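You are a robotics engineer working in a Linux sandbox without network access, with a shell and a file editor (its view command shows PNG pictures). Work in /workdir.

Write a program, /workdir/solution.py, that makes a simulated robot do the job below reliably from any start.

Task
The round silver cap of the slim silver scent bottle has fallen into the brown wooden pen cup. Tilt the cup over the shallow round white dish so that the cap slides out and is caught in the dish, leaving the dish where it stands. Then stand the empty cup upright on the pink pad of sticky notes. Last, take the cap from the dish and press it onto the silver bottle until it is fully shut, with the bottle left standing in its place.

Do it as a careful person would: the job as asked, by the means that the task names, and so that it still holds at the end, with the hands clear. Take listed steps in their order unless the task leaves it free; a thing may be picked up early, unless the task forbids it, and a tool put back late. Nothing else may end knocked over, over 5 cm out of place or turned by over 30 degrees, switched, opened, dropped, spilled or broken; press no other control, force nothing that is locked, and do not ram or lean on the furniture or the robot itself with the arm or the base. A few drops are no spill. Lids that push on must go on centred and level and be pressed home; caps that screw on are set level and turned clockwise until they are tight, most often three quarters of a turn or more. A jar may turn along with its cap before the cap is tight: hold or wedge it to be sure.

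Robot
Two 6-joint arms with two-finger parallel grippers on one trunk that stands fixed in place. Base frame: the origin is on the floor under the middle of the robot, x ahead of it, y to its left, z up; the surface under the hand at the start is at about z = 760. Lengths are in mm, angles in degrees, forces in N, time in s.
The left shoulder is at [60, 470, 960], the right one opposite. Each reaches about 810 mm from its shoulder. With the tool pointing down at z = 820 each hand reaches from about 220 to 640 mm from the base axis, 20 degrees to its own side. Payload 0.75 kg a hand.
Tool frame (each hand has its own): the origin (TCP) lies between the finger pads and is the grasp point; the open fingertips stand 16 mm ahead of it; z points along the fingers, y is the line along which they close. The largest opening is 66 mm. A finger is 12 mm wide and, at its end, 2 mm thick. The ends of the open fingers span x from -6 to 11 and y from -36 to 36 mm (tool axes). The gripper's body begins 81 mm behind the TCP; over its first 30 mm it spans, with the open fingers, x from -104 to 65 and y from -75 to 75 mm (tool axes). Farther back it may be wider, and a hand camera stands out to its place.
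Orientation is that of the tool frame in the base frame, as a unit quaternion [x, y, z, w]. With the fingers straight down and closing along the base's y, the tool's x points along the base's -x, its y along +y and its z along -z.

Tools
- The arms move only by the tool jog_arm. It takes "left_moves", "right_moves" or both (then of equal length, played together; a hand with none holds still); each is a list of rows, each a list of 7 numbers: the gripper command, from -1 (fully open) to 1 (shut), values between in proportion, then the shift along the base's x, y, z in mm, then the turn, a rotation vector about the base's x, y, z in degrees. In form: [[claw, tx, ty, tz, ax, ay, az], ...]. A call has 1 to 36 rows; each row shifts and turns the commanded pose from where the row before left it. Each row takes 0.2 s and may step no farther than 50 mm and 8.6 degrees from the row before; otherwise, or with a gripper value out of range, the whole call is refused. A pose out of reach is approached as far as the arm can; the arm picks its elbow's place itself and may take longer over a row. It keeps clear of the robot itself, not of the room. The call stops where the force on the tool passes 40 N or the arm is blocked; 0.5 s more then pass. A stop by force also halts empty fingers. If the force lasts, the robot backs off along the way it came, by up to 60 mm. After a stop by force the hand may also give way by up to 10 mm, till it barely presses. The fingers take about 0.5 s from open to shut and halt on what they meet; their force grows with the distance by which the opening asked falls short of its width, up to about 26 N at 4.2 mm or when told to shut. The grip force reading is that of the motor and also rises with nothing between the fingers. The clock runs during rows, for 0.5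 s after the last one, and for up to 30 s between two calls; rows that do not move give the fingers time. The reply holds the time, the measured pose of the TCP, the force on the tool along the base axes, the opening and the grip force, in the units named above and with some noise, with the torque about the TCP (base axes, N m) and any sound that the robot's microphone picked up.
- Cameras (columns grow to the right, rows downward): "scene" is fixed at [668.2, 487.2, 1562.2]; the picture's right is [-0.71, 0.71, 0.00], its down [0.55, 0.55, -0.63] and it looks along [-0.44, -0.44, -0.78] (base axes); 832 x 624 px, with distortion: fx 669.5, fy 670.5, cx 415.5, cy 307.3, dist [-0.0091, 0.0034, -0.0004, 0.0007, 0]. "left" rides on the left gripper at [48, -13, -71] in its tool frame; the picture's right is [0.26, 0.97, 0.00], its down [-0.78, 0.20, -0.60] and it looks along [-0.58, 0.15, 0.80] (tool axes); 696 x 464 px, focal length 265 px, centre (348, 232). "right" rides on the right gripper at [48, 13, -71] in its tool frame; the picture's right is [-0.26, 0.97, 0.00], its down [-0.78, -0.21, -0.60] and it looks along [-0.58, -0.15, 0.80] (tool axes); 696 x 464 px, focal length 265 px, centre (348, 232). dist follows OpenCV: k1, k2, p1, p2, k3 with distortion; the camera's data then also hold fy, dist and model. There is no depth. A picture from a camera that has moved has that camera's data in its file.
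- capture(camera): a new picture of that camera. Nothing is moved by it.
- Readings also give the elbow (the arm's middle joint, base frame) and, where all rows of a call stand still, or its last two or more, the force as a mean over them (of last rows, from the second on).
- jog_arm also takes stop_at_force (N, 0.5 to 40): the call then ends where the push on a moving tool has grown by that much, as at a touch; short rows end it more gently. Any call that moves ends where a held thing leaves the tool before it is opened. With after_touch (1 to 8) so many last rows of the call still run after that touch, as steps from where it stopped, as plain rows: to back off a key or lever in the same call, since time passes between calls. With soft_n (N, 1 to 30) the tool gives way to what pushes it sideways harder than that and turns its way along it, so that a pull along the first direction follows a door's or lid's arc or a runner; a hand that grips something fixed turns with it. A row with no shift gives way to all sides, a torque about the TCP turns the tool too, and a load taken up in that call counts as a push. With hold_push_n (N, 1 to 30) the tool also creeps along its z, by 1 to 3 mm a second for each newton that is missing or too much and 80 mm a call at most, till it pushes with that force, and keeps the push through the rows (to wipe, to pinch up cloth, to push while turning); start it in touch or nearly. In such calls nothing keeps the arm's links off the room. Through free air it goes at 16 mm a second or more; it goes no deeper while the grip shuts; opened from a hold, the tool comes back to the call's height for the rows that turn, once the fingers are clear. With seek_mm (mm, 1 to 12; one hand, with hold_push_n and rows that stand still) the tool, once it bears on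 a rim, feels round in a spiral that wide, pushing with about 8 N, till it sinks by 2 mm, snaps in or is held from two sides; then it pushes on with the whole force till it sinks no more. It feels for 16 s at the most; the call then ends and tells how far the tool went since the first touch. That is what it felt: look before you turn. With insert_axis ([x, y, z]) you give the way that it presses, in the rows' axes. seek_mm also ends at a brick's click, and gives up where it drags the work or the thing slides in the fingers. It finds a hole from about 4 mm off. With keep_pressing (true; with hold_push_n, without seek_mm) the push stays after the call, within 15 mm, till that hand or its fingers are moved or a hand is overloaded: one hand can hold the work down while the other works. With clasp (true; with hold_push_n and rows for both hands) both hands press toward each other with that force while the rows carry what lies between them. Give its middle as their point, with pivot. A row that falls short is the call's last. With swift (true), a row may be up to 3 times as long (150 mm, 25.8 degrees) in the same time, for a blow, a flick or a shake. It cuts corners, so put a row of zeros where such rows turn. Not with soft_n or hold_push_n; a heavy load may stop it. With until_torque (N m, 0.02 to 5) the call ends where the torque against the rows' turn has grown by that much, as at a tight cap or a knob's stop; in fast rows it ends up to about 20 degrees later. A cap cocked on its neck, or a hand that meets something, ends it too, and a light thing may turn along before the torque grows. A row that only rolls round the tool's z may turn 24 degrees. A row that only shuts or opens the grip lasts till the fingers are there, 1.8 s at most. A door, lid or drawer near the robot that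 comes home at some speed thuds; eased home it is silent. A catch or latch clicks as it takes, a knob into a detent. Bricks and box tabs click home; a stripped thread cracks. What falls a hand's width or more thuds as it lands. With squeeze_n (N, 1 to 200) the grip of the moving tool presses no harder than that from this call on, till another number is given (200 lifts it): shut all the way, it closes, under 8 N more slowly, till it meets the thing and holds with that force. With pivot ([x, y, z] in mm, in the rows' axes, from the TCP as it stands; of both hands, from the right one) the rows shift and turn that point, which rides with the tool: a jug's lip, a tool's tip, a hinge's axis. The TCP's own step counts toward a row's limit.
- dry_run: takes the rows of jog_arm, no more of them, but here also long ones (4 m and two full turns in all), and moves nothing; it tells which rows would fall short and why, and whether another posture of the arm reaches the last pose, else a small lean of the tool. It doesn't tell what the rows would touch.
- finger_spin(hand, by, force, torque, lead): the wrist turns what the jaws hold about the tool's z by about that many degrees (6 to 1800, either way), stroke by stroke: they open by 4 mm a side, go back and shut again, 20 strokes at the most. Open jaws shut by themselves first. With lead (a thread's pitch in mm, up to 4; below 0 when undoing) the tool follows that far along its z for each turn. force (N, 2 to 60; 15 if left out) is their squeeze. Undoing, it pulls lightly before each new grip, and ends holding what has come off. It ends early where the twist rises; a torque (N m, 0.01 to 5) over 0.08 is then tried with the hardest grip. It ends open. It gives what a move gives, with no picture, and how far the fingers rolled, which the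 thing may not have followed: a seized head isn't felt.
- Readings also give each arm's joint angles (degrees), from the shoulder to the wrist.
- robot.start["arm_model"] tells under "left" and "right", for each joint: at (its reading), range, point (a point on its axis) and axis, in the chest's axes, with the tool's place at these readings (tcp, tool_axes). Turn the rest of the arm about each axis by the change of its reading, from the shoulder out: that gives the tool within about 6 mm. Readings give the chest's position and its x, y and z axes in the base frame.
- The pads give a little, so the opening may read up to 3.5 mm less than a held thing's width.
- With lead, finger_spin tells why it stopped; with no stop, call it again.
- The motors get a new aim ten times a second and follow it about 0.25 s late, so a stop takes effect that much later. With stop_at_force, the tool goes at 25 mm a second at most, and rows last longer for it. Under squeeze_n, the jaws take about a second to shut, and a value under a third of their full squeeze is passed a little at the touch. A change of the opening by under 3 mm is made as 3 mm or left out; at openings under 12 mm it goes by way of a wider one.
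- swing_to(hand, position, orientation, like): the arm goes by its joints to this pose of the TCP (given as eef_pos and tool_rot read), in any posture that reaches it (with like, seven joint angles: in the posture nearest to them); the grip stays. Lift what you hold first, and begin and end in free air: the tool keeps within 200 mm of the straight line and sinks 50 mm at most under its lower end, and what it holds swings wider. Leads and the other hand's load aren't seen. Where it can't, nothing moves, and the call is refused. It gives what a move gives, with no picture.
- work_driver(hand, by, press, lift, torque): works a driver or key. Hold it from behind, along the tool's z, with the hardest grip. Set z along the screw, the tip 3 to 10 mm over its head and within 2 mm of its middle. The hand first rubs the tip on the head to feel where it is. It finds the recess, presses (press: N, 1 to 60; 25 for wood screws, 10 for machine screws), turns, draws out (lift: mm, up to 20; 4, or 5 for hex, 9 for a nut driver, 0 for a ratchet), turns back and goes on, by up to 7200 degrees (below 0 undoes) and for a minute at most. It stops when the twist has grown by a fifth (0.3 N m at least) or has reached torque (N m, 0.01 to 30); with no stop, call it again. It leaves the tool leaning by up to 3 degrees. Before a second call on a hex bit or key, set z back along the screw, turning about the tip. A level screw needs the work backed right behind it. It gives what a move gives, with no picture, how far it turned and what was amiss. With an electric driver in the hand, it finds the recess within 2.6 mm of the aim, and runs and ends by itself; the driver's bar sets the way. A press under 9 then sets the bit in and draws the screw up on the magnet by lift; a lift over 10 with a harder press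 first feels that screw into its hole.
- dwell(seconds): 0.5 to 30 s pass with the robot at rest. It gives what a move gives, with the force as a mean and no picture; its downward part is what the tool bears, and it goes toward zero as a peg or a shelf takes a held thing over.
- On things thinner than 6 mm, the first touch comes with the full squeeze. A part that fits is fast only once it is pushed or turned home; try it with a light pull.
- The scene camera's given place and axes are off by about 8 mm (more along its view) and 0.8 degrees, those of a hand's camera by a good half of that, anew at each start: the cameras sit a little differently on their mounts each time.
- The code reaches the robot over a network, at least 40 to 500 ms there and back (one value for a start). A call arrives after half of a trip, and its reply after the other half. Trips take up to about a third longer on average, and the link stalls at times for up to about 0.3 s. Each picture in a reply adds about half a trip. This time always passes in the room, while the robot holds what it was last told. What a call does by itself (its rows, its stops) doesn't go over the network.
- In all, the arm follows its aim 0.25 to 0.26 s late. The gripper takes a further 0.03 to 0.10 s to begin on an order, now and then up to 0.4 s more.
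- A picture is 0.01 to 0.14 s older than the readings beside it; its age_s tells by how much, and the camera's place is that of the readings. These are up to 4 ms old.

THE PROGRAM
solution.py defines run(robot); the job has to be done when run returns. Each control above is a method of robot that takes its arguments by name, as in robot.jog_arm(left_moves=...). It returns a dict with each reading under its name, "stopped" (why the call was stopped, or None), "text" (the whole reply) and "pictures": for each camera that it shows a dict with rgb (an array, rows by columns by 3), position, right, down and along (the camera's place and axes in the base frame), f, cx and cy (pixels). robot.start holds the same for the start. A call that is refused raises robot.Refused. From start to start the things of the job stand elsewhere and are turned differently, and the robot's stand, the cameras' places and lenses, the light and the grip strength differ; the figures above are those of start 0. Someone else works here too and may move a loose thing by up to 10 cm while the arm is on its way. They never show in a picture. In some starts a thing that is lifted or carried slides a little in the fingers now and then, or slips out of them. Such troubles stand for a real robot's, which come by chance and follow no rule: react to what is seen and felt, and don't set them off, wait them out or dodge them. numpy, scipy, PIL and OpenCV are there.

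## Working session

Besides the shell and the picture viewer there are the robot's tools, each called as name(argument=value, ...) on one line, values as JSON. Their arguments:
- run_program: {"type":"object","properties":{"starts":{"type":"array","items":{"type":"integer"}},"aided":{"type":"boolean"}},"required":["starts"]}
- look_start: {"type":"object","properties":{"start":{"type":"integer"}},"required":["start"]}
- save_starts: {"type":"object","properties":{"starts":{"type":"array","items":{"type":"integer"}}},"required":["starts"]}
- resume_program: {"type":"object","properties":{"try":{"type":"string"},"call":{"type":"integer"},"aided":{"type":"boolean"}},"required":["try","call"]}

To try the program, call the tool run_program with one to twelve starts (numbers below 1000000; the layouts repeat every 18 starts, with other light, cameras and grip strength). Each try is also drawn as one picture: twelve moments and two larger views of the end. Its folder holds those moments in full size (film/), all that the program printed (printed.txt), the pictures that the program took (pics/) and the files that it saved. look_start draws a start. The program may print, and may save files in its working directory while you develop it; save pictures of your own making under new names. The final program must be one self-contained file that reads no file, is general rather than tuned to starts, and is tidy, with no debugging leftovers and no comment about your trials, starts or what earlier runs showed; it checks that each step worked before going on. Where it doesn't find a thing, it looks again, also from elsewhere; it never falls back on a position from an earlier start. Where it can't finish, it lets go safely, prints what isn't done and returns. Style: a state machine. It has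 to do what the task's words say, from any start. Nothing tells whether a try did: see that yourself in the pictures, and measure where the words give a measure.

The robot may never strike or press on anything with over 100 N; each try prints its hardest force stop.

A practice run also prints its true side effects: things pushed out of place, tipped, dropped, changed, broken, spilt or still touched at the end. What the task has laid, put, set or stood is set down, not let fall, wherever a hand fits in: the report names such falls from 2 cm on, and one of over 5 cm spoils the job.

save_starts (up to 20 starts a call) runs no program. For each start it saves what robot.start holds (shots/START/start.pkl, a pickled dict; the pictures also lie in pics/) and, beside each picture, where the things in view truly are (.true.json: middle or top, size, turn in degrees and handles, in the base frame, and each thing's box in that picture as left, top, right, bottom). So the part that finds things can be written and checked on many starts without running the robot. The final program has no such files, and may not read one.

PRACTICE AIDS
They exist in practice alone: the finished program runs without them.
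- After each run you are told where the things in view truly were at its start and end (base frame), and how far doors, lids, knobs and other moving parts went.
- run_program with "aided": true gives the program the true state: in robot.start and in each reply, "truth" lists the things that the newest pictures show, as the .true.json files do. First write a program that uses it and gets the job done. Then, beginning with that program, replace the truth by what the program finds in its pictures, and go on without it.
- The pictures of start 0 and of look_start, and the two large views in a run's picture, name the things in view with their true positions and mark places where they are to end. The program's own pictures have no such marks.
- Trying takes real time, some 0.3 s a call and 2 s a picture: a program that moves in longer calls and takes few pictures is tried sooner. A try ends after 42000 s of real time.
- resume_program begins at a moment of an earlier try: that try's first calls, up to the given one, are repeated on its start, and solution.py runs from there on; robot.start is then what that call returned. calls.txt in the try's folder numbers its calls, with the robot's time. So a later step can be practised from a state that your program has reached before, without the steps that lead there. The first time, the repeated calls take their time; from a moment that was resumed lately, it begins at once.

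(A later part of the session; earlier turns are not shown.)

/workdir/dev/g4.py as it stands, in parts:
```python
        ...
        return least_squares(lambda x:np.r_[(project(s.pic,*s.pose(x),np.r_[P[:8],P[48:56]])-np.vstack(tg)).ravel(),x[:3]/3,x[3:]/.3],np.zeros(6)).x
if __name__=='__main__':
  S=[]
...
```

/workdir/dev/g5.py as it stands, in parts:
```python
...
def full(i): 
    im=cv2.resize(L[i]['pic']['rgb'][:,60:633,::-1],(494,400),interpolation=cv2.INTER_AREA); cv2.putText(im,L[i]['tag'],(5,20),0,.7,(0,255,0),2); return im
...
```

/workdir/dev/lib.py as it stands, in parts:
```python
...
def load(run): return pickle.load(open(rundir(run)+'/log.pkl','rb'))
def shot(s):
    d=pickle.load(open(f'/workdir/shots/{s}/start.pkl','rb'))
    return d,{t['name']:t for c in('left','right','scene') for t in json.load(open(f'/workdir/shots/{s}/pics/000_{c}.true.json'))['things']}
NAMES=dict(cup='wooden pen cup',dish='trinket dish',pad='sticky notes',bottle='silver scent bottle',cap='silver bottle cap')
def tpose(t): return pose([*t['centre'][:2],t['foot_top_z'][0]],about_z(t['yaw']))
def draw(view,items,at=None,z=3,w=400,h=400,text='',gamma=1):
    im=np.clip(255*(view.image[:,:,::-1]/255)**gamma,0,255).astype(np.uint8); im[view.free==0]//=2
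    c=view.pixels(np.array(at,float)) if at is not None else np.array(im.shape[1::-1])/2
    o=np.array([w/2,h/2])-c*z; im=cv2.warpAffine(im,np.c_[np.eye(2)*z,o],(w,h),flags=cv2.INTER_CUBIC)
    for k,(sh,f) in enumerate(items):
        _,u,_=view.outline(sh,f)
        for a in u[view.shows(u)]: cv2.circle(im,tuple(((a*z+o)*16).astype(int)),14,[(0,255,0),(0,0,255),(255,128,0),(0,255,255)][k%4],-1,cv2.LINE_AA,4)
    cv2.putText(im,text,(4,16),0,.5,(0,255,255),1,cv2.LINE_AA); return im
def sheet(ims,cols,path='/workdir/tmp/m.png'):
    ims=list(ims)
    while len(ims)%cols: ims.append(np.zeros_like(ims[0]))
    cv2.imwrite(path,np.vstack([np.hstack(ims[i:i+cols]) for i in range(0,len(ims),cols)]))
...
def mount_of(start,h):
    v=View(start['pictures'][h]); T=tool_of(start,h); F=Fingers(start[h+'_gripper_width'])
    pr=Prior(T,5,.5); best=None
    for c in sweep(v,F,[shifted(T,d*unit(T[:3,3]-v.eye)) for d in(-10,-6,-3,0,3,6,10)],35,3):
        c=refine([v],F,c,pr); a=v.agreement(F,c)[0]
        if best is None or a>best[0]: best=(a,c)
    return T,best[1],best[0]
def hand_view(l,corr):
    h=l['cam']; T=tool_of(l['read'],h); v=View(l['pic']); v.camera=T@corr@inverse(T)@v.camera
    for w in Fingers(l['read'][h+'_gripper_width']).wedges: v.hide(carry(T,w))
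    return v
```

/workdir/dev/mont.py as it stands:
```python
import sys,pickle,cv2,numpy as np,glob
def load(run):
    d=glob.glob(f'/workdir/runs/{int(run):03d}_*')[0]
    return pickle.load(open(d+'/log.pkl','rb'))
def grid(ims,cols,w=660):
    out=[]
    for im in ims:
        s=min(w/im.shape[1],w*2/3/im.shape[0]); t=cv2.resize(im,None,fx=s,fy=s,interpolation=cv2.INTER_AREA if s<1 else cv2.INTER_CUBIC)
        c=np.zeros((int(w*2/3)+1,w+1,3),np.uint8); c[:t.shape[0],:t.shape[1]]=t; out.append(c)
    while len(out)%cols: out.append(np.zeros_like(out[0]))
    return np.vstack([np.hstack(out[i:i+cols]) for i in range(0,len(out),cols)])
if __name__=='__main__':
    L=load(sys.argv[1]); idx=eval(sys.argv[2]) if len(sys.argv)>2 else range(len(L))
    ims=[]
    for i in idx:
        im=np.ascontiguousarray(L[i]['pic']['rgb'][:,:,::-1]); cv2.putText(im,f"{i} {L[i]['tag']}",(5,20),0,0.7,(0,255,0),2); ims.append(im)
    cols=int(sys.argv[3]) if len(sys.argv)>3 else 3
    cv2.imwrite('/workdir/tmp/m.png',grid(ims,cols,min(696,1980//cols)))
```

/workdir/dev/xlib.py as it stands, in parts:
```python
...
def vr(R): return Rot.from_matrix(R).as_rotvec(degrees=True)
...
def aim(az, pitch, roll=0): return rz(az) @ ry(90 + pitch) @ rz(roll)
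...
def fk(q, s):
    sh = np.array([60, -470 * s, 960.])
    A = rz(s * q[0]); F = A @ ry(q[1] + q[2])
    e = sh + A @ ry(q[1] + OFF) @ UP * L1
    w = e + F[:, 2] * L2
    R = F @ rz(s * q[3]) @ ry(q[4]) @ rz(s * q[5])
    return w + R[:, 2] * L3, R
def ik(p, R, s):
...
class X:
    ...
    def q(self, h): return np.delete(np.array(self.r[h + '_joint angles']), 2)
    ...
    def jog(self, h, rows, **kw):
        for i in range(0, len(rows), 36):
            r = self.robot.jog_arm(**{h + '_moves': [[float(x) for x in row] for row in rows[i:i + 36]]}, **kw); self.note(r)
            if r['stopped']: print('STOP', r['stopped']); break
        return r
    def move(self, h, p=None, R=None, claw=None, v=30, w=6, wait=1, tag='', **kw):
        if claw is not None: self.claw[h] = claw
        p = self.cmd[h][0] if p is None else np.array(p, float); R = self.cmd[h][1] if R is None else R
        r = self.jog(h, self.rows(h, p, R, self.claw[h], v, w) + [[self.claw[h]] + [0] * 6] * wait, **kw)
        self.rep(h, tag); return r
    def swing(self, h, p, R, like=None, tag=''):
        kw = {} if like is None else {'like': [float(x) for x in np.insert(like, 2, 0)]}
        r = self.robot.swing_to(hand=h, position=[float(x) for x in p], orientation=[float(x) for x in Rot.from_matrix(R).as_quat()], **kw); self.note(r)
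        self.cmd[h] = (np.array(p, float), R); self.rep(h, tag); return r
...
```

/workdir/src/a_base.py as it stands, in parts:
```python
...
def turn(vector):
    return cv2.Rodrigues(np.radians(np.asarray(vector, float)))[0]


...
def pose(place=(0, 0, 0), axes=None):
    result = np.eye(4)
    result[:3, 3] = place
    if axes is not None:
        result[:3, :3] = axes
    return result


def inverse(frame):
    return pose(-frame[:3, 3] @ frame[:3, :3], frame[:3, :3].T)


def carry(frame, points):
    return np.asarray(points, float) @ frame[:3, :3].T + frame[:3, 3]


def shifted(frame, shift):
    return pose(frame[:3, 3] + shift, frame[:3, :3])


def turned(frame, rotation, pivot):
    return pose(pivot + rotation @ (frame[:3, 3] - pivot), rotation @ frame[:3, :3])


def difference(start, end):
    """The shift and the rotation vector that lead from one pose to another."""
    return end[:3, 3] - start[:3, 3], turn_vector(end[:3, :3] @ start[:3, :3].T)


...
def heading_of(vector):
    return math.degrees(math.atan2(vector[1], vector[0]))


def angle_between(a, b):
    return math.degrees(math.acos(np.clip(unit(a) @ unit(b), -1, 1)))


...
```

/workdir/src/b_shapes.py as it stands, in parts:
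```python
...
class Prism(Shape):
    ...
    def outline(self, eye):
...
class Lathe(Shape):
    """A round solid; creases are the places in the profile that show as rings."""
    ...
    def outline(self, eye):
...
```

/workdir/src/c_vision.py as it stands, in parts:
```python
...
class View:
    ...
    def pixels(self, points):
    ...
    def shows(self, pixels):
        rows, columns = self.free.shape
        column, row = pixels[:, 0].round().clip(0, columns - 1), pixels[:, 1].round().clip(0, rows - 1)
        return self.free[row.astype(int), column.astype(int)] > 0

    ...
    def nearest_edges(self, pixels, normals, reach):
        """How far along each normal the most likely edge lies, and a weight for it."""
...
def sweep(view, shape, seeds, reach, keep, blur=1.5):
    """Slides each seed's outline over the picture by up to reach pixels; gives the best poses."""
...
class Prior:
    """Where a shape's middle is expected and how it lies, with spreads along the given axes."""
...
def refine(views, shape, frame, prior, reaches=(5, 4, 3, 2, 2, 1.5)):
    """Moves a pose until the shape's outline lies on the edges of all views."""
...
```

View /workdir/start0/pics/000_scene.png

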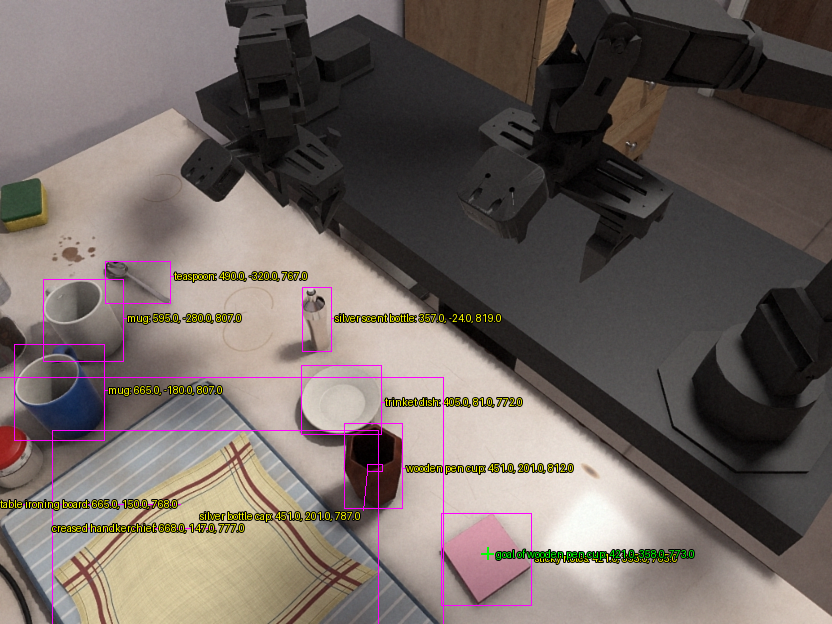

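```bash
cd /workdir && python3 dev/mont.py 7 "range(0,11)" 4; cat shots/0/pics/000_scene.true.json | head -c 3000; cat dev/e4.py
```

```text
{"time_s": 0.0, "things": [{"name": "wooden pen cup", "centre": [451.0, 201.0, 812.0], "size": [77.0, 67.0, 105.0], "yaw": -167.0, "tilt": 0, "foot_top_z": [760.0, 865.0], "box": [344, 423, 402, 508]}, {"name": "trinket dish", "centre": [405.0, 81.0, 772.0], "size": [110.0, 110.0, 24.0], "yaw": 174.0, "tilt": 0, "foot_top_z": [760.0, 784.0], "box": [301, 365, 381, 434]}, {"name": "sticky notes", "centre": [421.0, 358.0, 765.0], "size": [76.0, 76.0, 10.0], "yaw": 78.0, "tilt": 0, "foot_top_z": [760.0, 770.0], "box": [441, 513, 531, 605]}, {"name": "silver scent bottle", "centre": [357.0, -24.0, 819.0], "size": [35.0, 35.0, 118.0], "yaw": -131.0, "tilt": 0, "foot_top_z": [760.0, 878.0], "box": [302, 287, 331, 351]}, {"name": "silver bottle cap", "centre": [451.0, 201.0, 787.0], "size": [25.0, 25.0, 38.0], "yaw": -167.0, "tilt": 0, "foot_top_z": [768.0, 806.0], "box": [367, 464, 382, 471]}, {"name": "mug", "centre": [595.0, -280.0, 807.0], "size": [116.0, 78.0, 95.0], "yaw": -80.0, "tilt": 0, "foot_top_z": [760.0, 855.0], "handles": [[604.0, -333.0, 815.0]], "box": [43, 279, 123, 361]}, {"name": "mug", "centre": [665.0, -180.0, 807.0], "size": [116.0, 78.0, 95.0], "yaw": -125.0, "tilt": 0, "foot_top_z": [760.0, 855.0], "handles": [[634.0, -224.0, 815.0]], "box": [14, 344, 104, 440]}, {"name": "creased handkerchief", "centre": [668.0, 147.0, 777.0], "corners": [[793.0, 20.0, 777.0], [791.0, 279.0, 781.0], [526.0, 285.0, 778.0], [528.0, 26.0, 780.0]], "top_z": 781.0, "own_corners": [[526.0, 285.0, 778.0], [528.0, 26.0, 780.0], [793.0, 20.0, 777.0], [791.0, 279.0, 781.0]], "lies_open": 1.0, "box": [52, 430, 378, 627]}, {"name": "teaspoon",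 "centre": [490.0, -320.0, 767.0], "size": [140.0, 29.0, 14.0], "yaw": -78.0, "tilt": 0, "foot_top_z": [760.0, 774.0], "handles": [[486.0, -301.0, 767.0]], "box": [105, 261, 170, 303]}, {"name": "table ironing board", "centre": [665.0, 150.0, 768.0], "size": [480.0, 300.0, 16.0], "yaw": -90.0, "tilt": 0, "foot_top_z": [760.0, 776.0], "box": [-1, 377, 443, 627]}]}import sys; sys.path.insert(0,'/workdir/dev')
from geo import *
def run(robot):
    x = X(robot) if 'left_eef_pos' in robot.start else None
    if x is None:
        robot.start.update(robot.dwell(seconds=0.5)); x = X(robot)
    h='left'; s=-1
    x.snap('scene',tag='s')
    c=np.array([388.,53,787]); az0=math.degrees(math.atan2(c[1]-470,c[0]-60))
    R=aim(az0,90); x.swing(h,c+[0,0,200],R,ik(c+[0,0,200],R,s)[0])
    x.move(h,c+[10,0,130],aim(az0+30,90)); x.snap(h,tag='far')
    for az,pitch,back in [(az0+30,90,45),(az0+75,90,45),(az0+120,90,45),(az0+165,90,45),(az0+30,70,40),(az0+30,55,35),(az0-20,55,35),(az0-20,70,35)]:
        R=aim(az,pitch); x.move(h,c-back*R[:,2]+[0,0,8],R,v=15); x.snap(h,tag=f'{az:.0f}_{pitch}'); x.tell('cap')
    x.snap('scene',tag='s')
```

View /workdir/tmp/m.png

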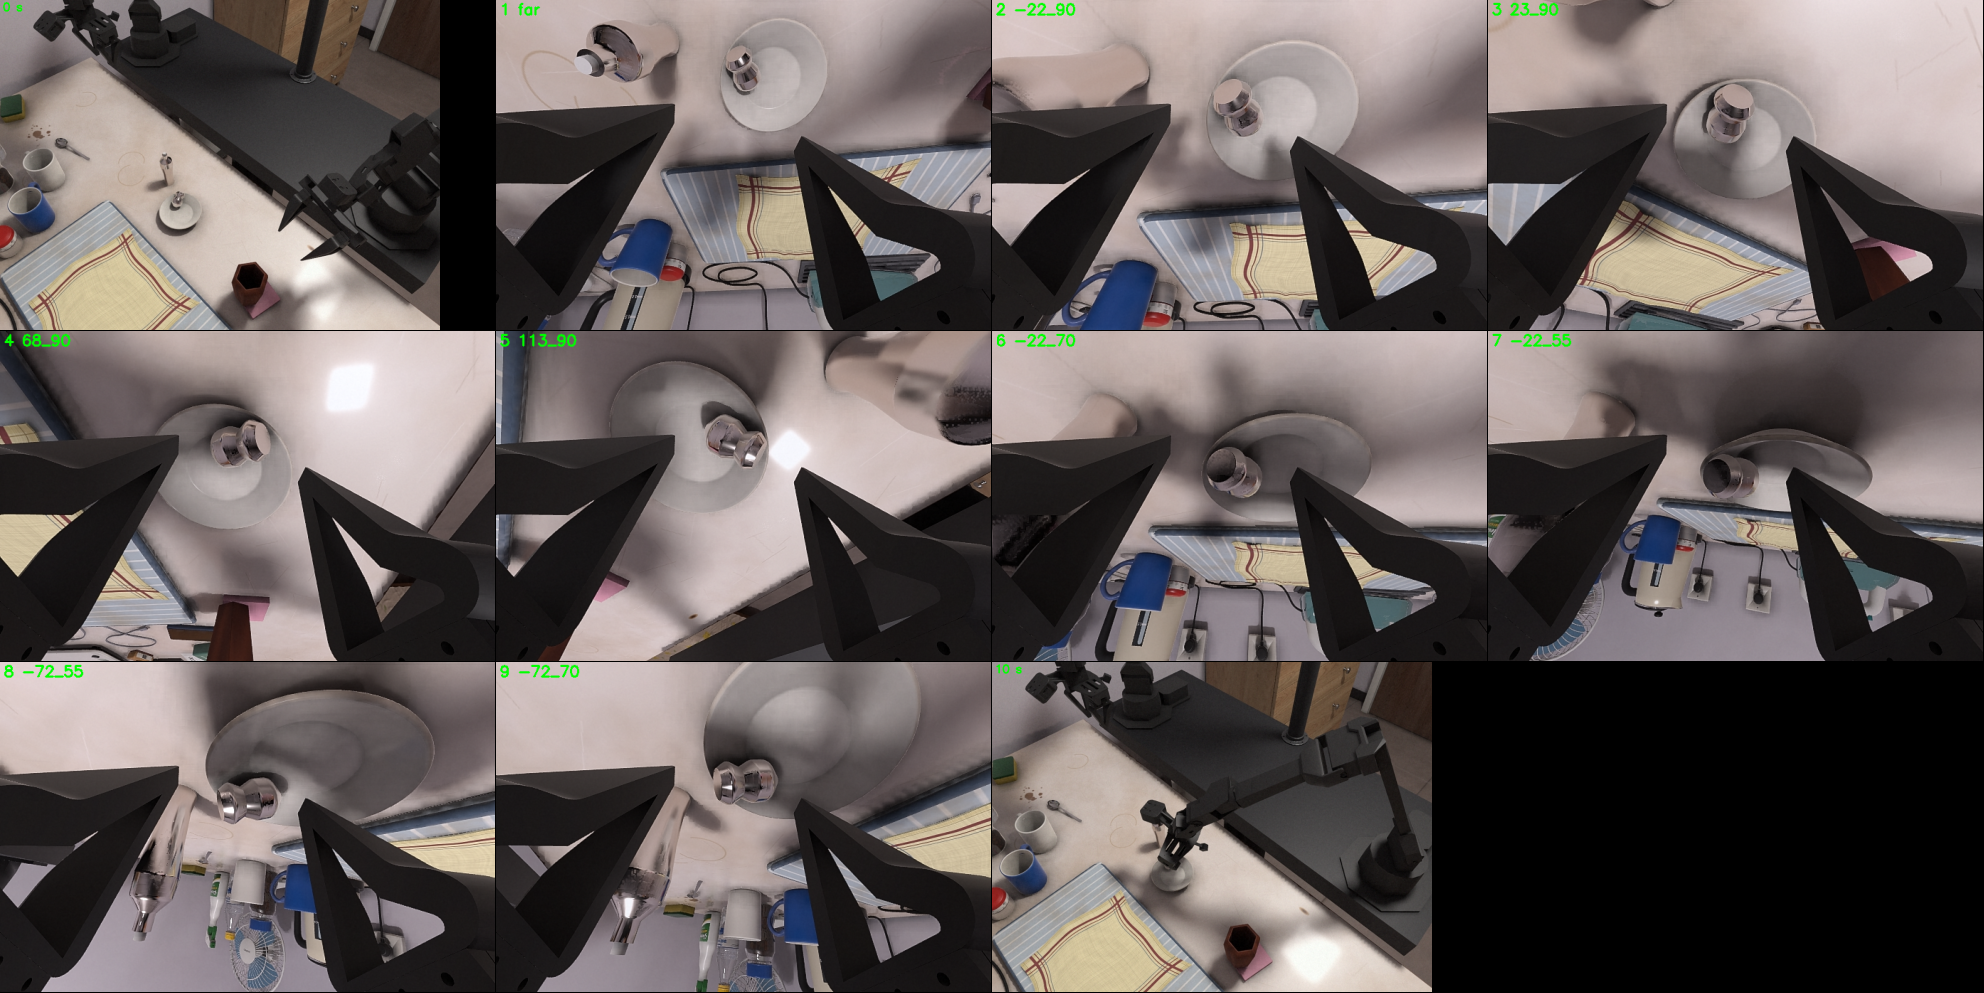

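```bash
cd /workdir && cat > dev/t2.py <<'E'
from lib import *
st,tr=shot(0); T,T2,a=mount_of(st,'left'); corr=inverse(T2)@T
L=load(7); ims=[]; c=np.array([388,53,787.])
for i in (2,3,4,5,6,7,8,9):
    l=L[i]; v=hand_view(l,corr); v.image=np.asarray(l['pic']['rgb'],np.float32)
    seeds=[pose(c-19*aim(18,24)[:,2],aim(18,24))]
    f=sweep(v,CAP,seeds,30,1)[0]
    ims.append(draw(v,[],carry(f,CAP.middle),4.5,495,495,l['tag']))
sheet(ims,4)
E
cd dev && python3 t2.py
```

```text
(no output)
```

View /workdir/tmp/m.png

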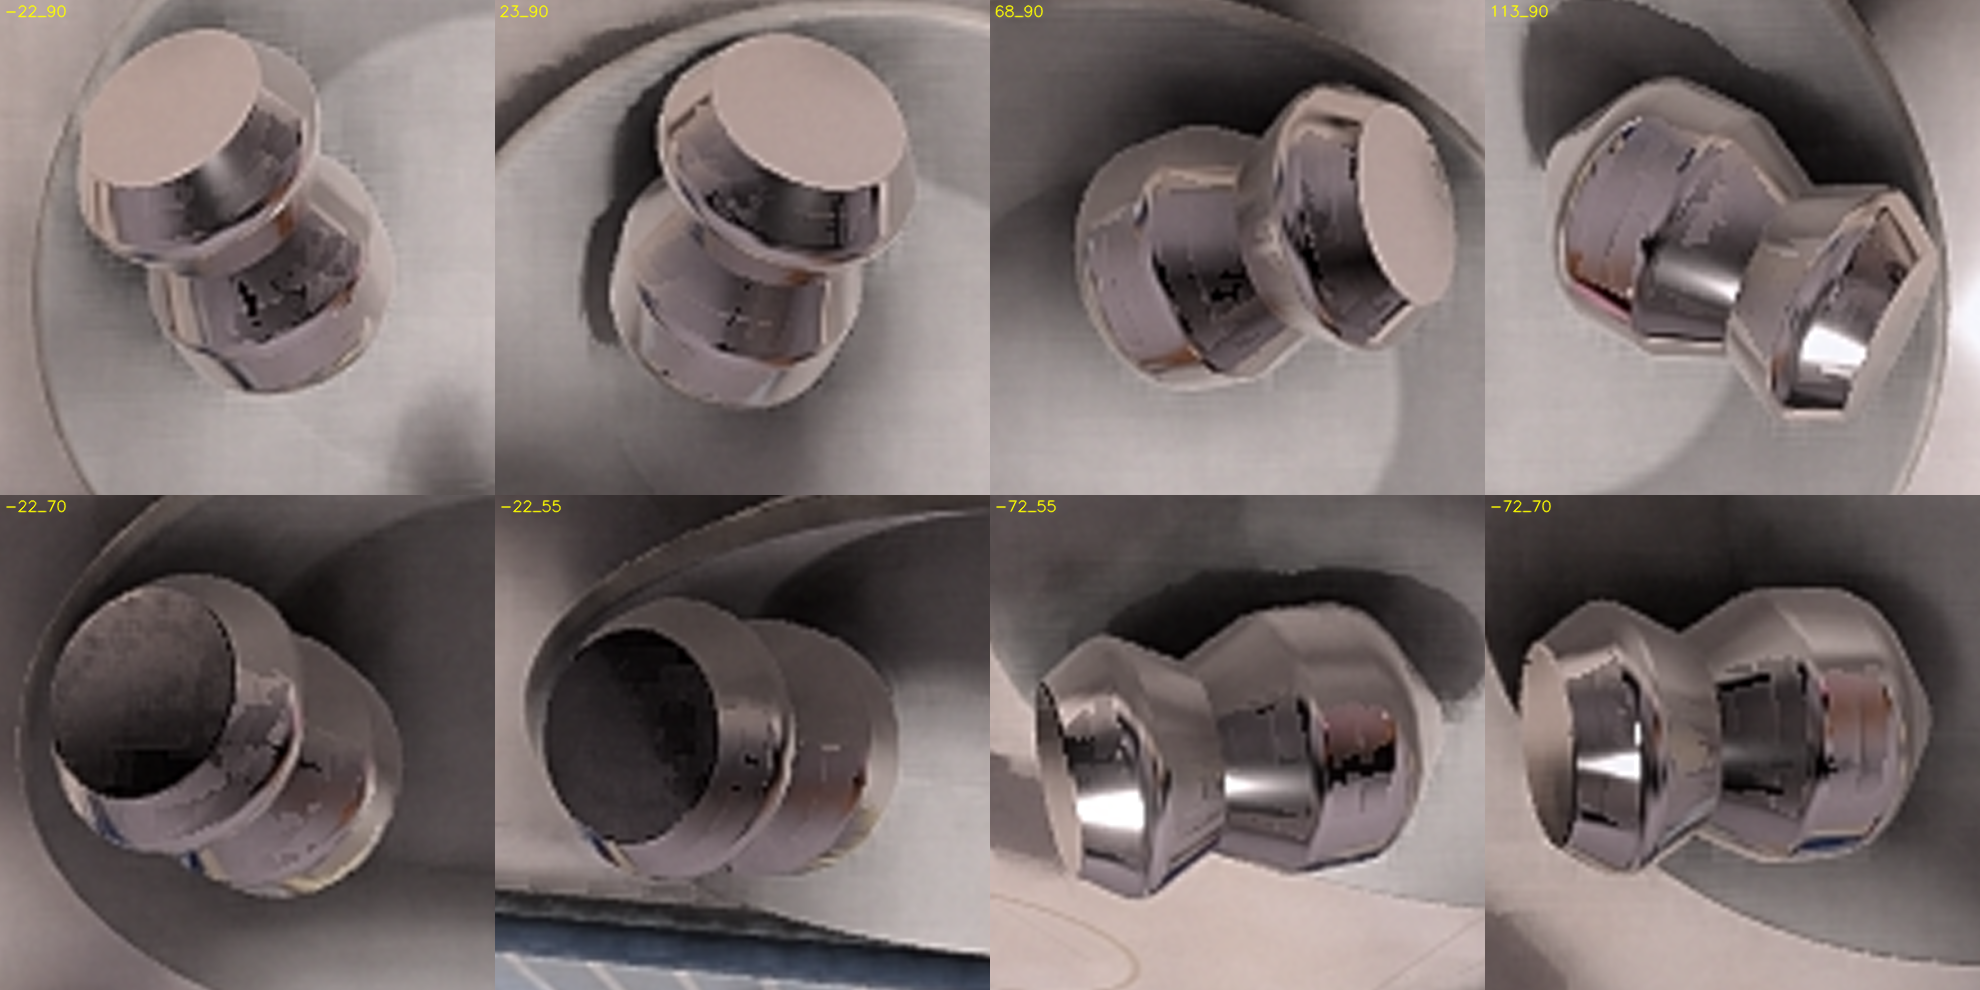

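```bash
cd /workdir && cat > dev/ba.py <<'E'
from lib import *
def slopes(view,points,pixels,normals):
    return np.stack([((view.pixels(points+s)-pixels)*normals).sum(1)*10 for s in np.eye(3)/10],1)
def bundle(views,items,free,reaches,camprior=(10,2),profprior=2.,fixz=()):
    """items: list of [shape,frame,(place sigma, tilt sigma)]; free: indices of items whose profile is fitted"""
    cam0=[v.camera.copy() for v in views]; fr0=[it[1].copy() for it in items]; pr0={k:items[k][0].profile.copy() for k in free}
    nv=6*len(views); ni=6*len(items); off={}; n=nv+ni
    for k in free: off[k]=n; n+=2*len(items[k][0].profile)
    for reach in reaches:
        A=[];b=[];W=[]
        for i,v in enumerate(views):
            for k,(sh,f,_) in enumerate(items):
                P,u,nn=v.outline(sh,f); s=v.shows(u)
                if s.sum()<8: continue
                P,u,nn=P[s],u[s],nn[s]; g,w=v.nearest_edges(u,nn,reach); sl=slopes(v,P,u,nn)
                J=np.zeros((len(P),n)); J[:,6*i:6*i+6]=-np.c_[sl,np.radians(np.cross(P-v.eye,sl))]
                J[:,nv+6*k:nv+6*k+6]=np.c_[sl,np.radians(np.cross(P-carry(f,sh.middle),sl))]
                if k in free:
                    Lc=carry(inverse(f),P); rad=Lc*[1,1,0]; rad/=np.linalg.norm(rad,axis=1)[:,None]; rad=rad@f[:3,:3].T
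                    for j in range(len(sh.profile)):
                        h=np.interp(Lc[:,2],sh.profile[:,1],np.eye(len(sh.profile))[j])
                        J[:,off[k]+2*j]=h*(rad*sl).sum(1); J[:,off[k]+2*j+1]=h*(sl@f[:3,2])
                A.append(J);b.append(g);W.append(w)
        A=np.vstack(A);b=np.concatenate(b);W=np.concatenate(W)
        sig=np.zeros(n);cur=np.zeros(n)
        for i,v in enumerate(views): sig[6*i:6*i+6]=np.repeat(camprior,3); cur[6*i:6*i+6]=np.concatenate(difference(cam0[i],v.camera))
        for k,(sh,f,p) in enumerate(items):
            sig[nv+6*k:nv+6*k+6]=np.r_[np.broadcast_to(p[0],3),np.broadcast_to(p[1],3)]; cur[nv+6*k:nv+6*k+6]=np.r_[carry(f,sh.middle)-carry(fr0[k],sh.middle),difference(fr0[k],f)[1]]
        for k in free:
            m=len(pr0[k]); s_=np.full((m,2),profprior); s_[0,1]=.001
            for kk,j in fixz:
                if kk==k: s_[j,1]=.001
            sig[off[k]:off[k]+2*m]=s_.ravel(); cur[off[k]:off[k]+2*m]=(items[k][0].profile-pr0[k]).ravel()
        st=np.zeros(n)
        for sc in(1,.5,.3,.25):
            t=W/(1+((b-A@st)/(sc*reach))**2)/(.5*reach)**2
            st=np.linalg.solve(A.T@(A*t[:,None])+np.diag(1/sig**2),A.T@(t*b)-cur/sig**2)
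        for i,v in enumerate(views): v.camera=shifted(turned(v.camera,turn(st[6*i+3:6*i+6]),v.eye.copy()),st[6*i:6*i+3])
        for k,it in enumerate(items):
            s=st[nv+6*k:nv+6*k+6]; it[1]=shifted(turned(it[1],turn(s[3:]),carry(it[1],it[0].middle)),s[:3])
        for k in free:
            p=items[k][0].profile; p+=st[off[k]:off[k]+p.size].reshape(-1,2); p[:,1]=np.maximum.accumulate(p[:,1]-np.arange(len(p))*.05)+np.arange(len(p))*.05
    return np.median(abs(b))
if __name__=='__main__':
    st,tr=shot(0); T,T2,a=mount_of(st,'left'); corr=inverse(T2)@T
    L=load(7); c=np.array([388,53,787.])
    cap=Lathe([(8.7,0),(11.3,6),(11.3,7.5),(8,14.5),(12.5,23),(12,30.5),(7,35.5),(1,38)],1.0,creases=[0,1,2,3,4,5,7])
    f0=pose(c-19*aim(18,24)[:,2],aim(18,24)); dish=tpose(tr[NAMES['dish']]); V=[]
    for l in L[2:10]:
        v=hand_view(l,corr); f=sweep(v,CAP,[f0],30,1)[0]; f=refine([v],CAP,f,Prior(f,6,2))
        v.camera=shifted(v.camera,c-carry(f,CAP.middle)); V.append(v)
    items=[[cap,f0,(.5,10)],[DISH,dish,(.5,.05)]]
    print(bundle(V,items,[],[6,5,4,4]))
    print(bundle(V,items,[0],[4,4,3,3,3,2,2,2,2,2],fixz=[(0,7)]))
    print(cap.profile.round(1).tolist()); f=items[0][1]; print(carry(f,cap.middle),heading_of(f[:3,2]),angle_between(f[:3,2],UP),items[1][1][:3,3])
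    sheet([draw(v,[(cap,f),(DISH,items[1][1])],carry(f,cap.middle),4.5,495,495) for v in V],4)
E
cd dev && python3 ba.py
```

```text
0.7579984474532904
0.44247273863764724
[[9.1, 0.0], [12.4, 5.4], [12.4, 6.8], [9.0, 14.2], [12.8, 22.6], [12.3, 31.9], [8.2, 36.6], [1.0, 38.0]]
[387.97  52.9  786.3 ] 18.02703522623914 114.34928787850471 [405.1   81.08 760.65]
```

View /workdir/tmp/m.png

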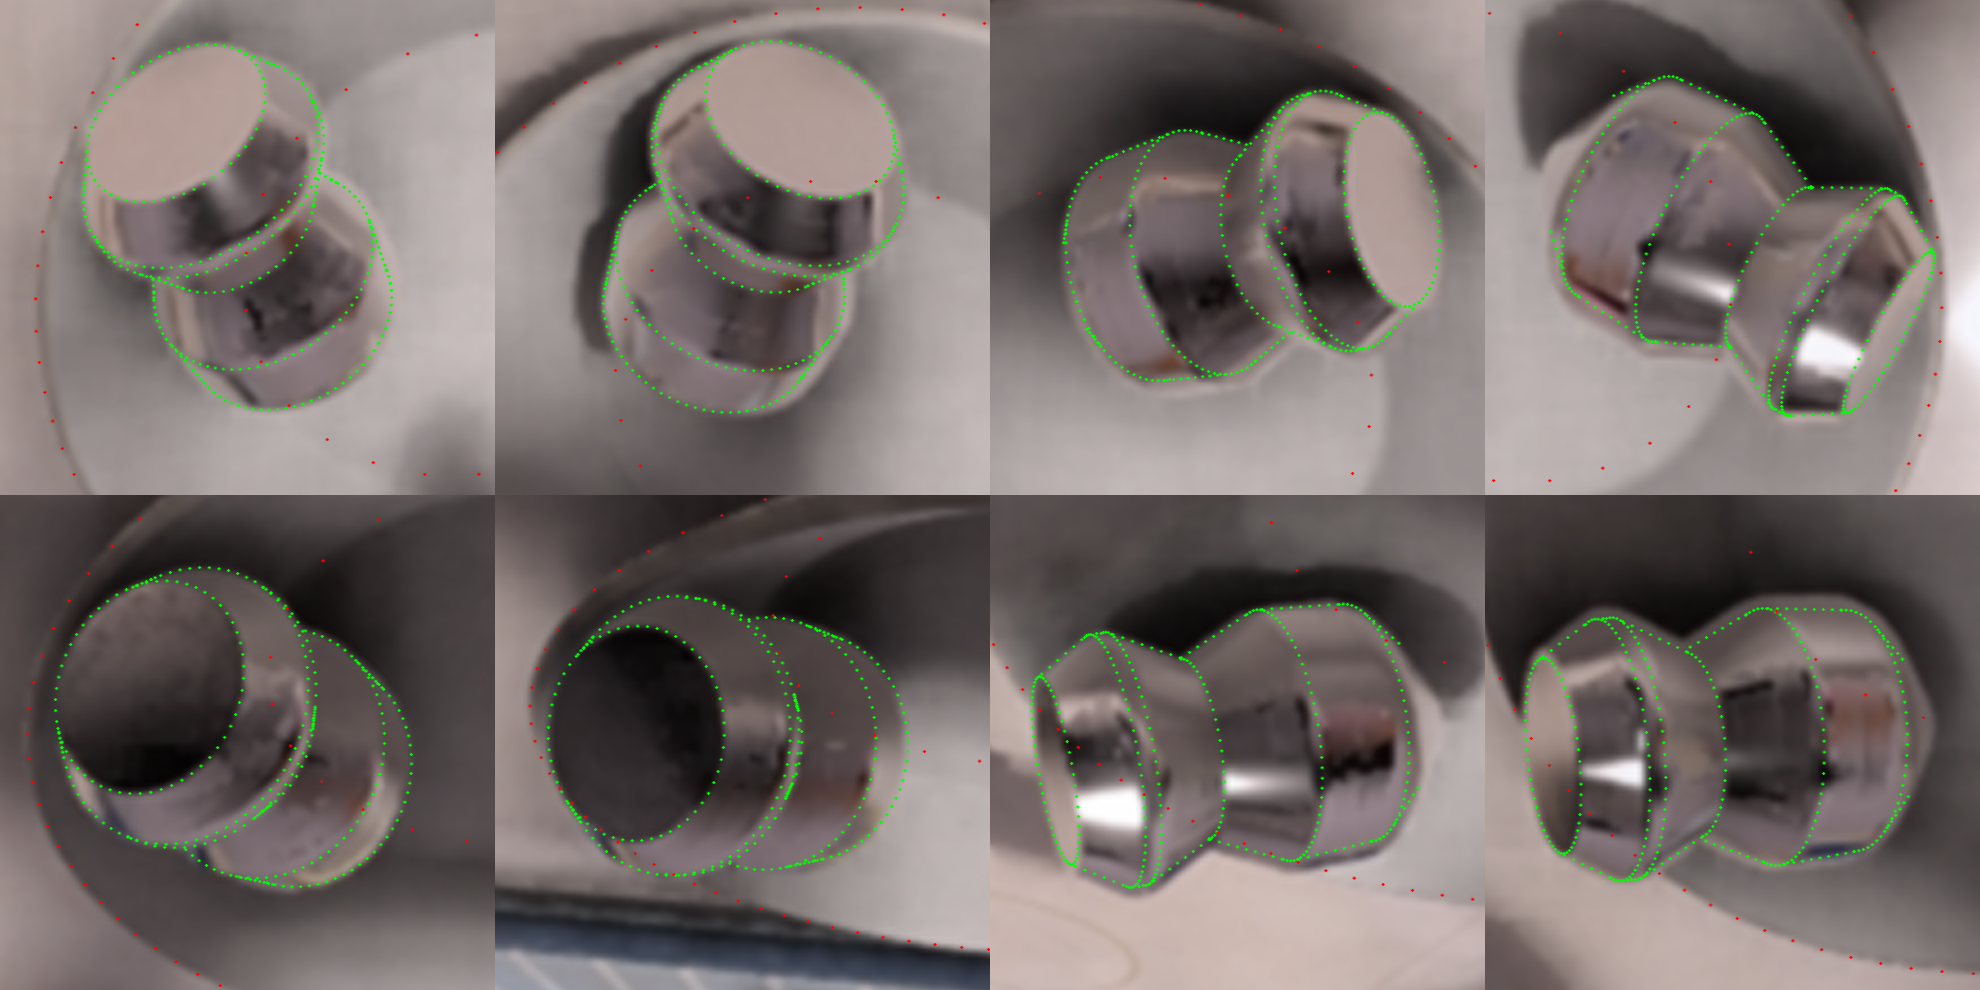

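```bash
cd /workdir && cat > dev/e6.py <<'E'
import sys; sys.path.insert(0,'/workdir/dev')
from xlib import *
np.set_printoptions(suppress=True,linewidth=200,precision=2)
def run(robot):
    x=X(robot); x.rep=lambda *a:None; out=[]; rng=np.random.default_rng(1)
    for h,s in(('left',-1),('right',1)):
      for p,R in [(np.array([420,-s*200,980.]),aim(s*40,90)),(np.array([480,-s*100,960.]),aim(s*40,40)),(np.array([400,-s*250,960.]),aim(s*30,75,40))]:
        x.move(h,p,R); 
        def note(tag):
            qc=min(ik(*x.cmd[h],s),key=lambda q:abs(q-x.q(h)).sum()); qm=min(ik(*x.pose(h),s),key=lambda q:abs(q-x.q(h)).sum())
            out.append((h,tag,qc,qm,x.q(h),x.r['time'],x.r[h+'_force'])); return qc
        qc=note('start'); q0=qc.copy()
        for k in range(24):
            qc=q0+rng.normal(0,1,6)*[1,1.3,1.3,2,2,2] if k%3==0 else qc+rng.normal(0,.5,6)
            x.move(h,*fk(qc,s),wait=0); note('step')
            if k%8==7:
                x.note(robot.dwell(seconds=3)); note('dwell')
      for k in range(6):
        pm,Rm=x.pose(h); g=pm+rng.normal(0,3,3); t=x.r['time']
        x.swing(h,g,R); e=x.pose(h)[0]-g; t2=x.r['time']
        x.jog(h,[[-1,0,0,0,0,0,0]]*2); print('swing',(g-pm),'err',e,vr(x.pose(h)[1]@R.T),'then',x.pose(h)[0]-g,round(t2-t,1))
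      x.move(h,[300,-s*400,1100],aim(0,90))
    pickle.dump(out,open('steps.pkl','wb'))
E
cp dev/e6.py solution.py
```

```text
(no output)
```

run_program(starts=[0], aided=true)

```text
start 0: the program ran to its end; ended at 242 s after 194 calls; force stops 0; side effects: none; picture: runs/009_start0/film.png
truly, at the start (base frame, mm): wooden pen cup middle [451.0, 201.0, 812.0], turned -167.0 degrees; trinket dish middle [405.0, 81.0, 772.0], turned 174.0 degrees; sticky notes middle [421.0, 358.0, 765.0], turned 78.0 degrees; silver scent bottle middle [357.0, -24.0, 819.0], turned -131.0 degrees; silver bottle cap middle [451.0, 201.0, 787.0], turned -167.0 degrees; mug middle [595.0, -280.0, 807.0], turned -80.0 degrees; mug middle [665.0, -180.0, 807.0], turned -125.0 degrees; creased handkerchief middle [668.0, 147.0, 777.0], its own corners [[526.0, 285.0, 778.0], [528.0, 26.0, 780.0], [793.0, 20.0, 777.0], [791.0, 279.0, 781.0]], 100% lying open; teaspoon middle [490.0, -320.0, 767.0], turned -78.0 degrees; table ironing board middle [665.0, 150.0, 768.0], turned -90.0 degrees
truly, at the end (base frame, mm): wooden pen cup middle [451.0, 201.0, 812.0], turned -167.0 degrees; trinket dish middle [405.0, 81.0, 772.0], turned 174.0 degrees; sticky notes middle [421.0, 358.0, 765.0], turned 78.0 degrees; silver scent bottle middle [357.0, -24.0, 819.0], turned -131.0 degrees; teaspoon middle [490.0, -320.0, 767.0], turned -78.0 degrees; silver bottle cap middle [451.0, 201.0, 787.0], turned -167.0 degrees; lid middle [670.0, -460.0, 970.0], turned -90.0 degrees; mobile phone middle [525.0, 475.0, 765.0], turned 76.0 degrees; spray bottle trigger middle [664.0, -574.0, 985.0], turned to -0.0 degrees (shut 0.0, open 20.0); power bank middle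 [515.0, 575.0, 771.0], turned 108.0 degrees; mug middle [595.0, -280.0, 807.0], turned -80.0 degrees; lid middle [705.0, -350.0, 913.0], turned 35.0 degrees; water bottle middle [670.0, -460.0, 866.0], turned -90.0 degrees; sponge middle [540.0, -610.0, 776.0]
truly, parts that move: dial turns from 0 (shut) to 355 (open) degrees: 0 at the start, 0 to 0 on the way, 0 at the end; kettle switch turns from 0 (shut) to 14 (open) degrees: 0 at the start, 0 to 0 on the way, 0 at the end; spray bottle trigger turns from 0 (shut) to 20 (open) degrees: -0 at the start, -0 to -0 on the way, -0 at the end
swing [ 5.23  0.53 -0.58] err [ -2.03  -0.23 -12.92] [1.23 1.68 0.19] then [ -1.93  -0.23 -13.12] 1.0
swing [-2.02  1.76  0.15] err [-1.18  0.14 -9.65] [0.97 1.29 0.12] then [-1.08  0.04 -9.85] 0.9
swing [-3.31 -3.38 -1.67] err [-0.09  1.58 -5.13] [0.57 0.73 0.2 ] then [-0.09  1.58 -5.23] 0.9
swing [-2.03  3.27  4.13] err [-1.87 -0.67 -9.33] [0.89 1.21 0.27] then [-1.97 -0.57 -9.43] 1.0
swing [ 2.61  1.07 -1.28] err [-1.51 -0.77 -2.02] [0.31 0.35 0.13] then [-1.31 -0.77 -2.02] 0.9
swing [0.16 2.65 6.39] err [-0.46 -0.75 -6.69] [0.68 0.65 0.06] then [-0.66 -0.35 -6.89] 0.8
swing [ 0.69 -0.44 -0.64] err [-2.49 -3.06 -5.26] [-0.35  0.73 -0.29] then [-2.49 -2.96 -6.16] 1.0
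swing [5.26 3.8  2.5 ] err [-4.56 -3.6  -5.9 ] [-0.67  1.12 -0.29] then [-4.26 -3.4  -6.3 ] 1.0
swing [-2.33  6.68  1.04] err [ 0.53 -0.68 -1.44] [-0.27  0.59 -0.06] then [-0.27 -1.08 -2.74] 0.9
swing [-1.78 -1.06 -1.51] err [-0.62 -0.44 -3.89] [-0.4   0.72  0.06] then [-0.62 -0.44 -4.09] 0.9
swing [6.32 0.57 0.15] err [-3.62 -1.17 -4.25] [-0.5   0.74 -0.06] then [-3.52 -1.27 -4.45] 0.9
swing [-6.5   2.17 -3.21] err [ 0.2  -0.97 -5.99] [-0.6   0.97  0.06] then [-0.3  -1.47 -6.69] 0.9
```

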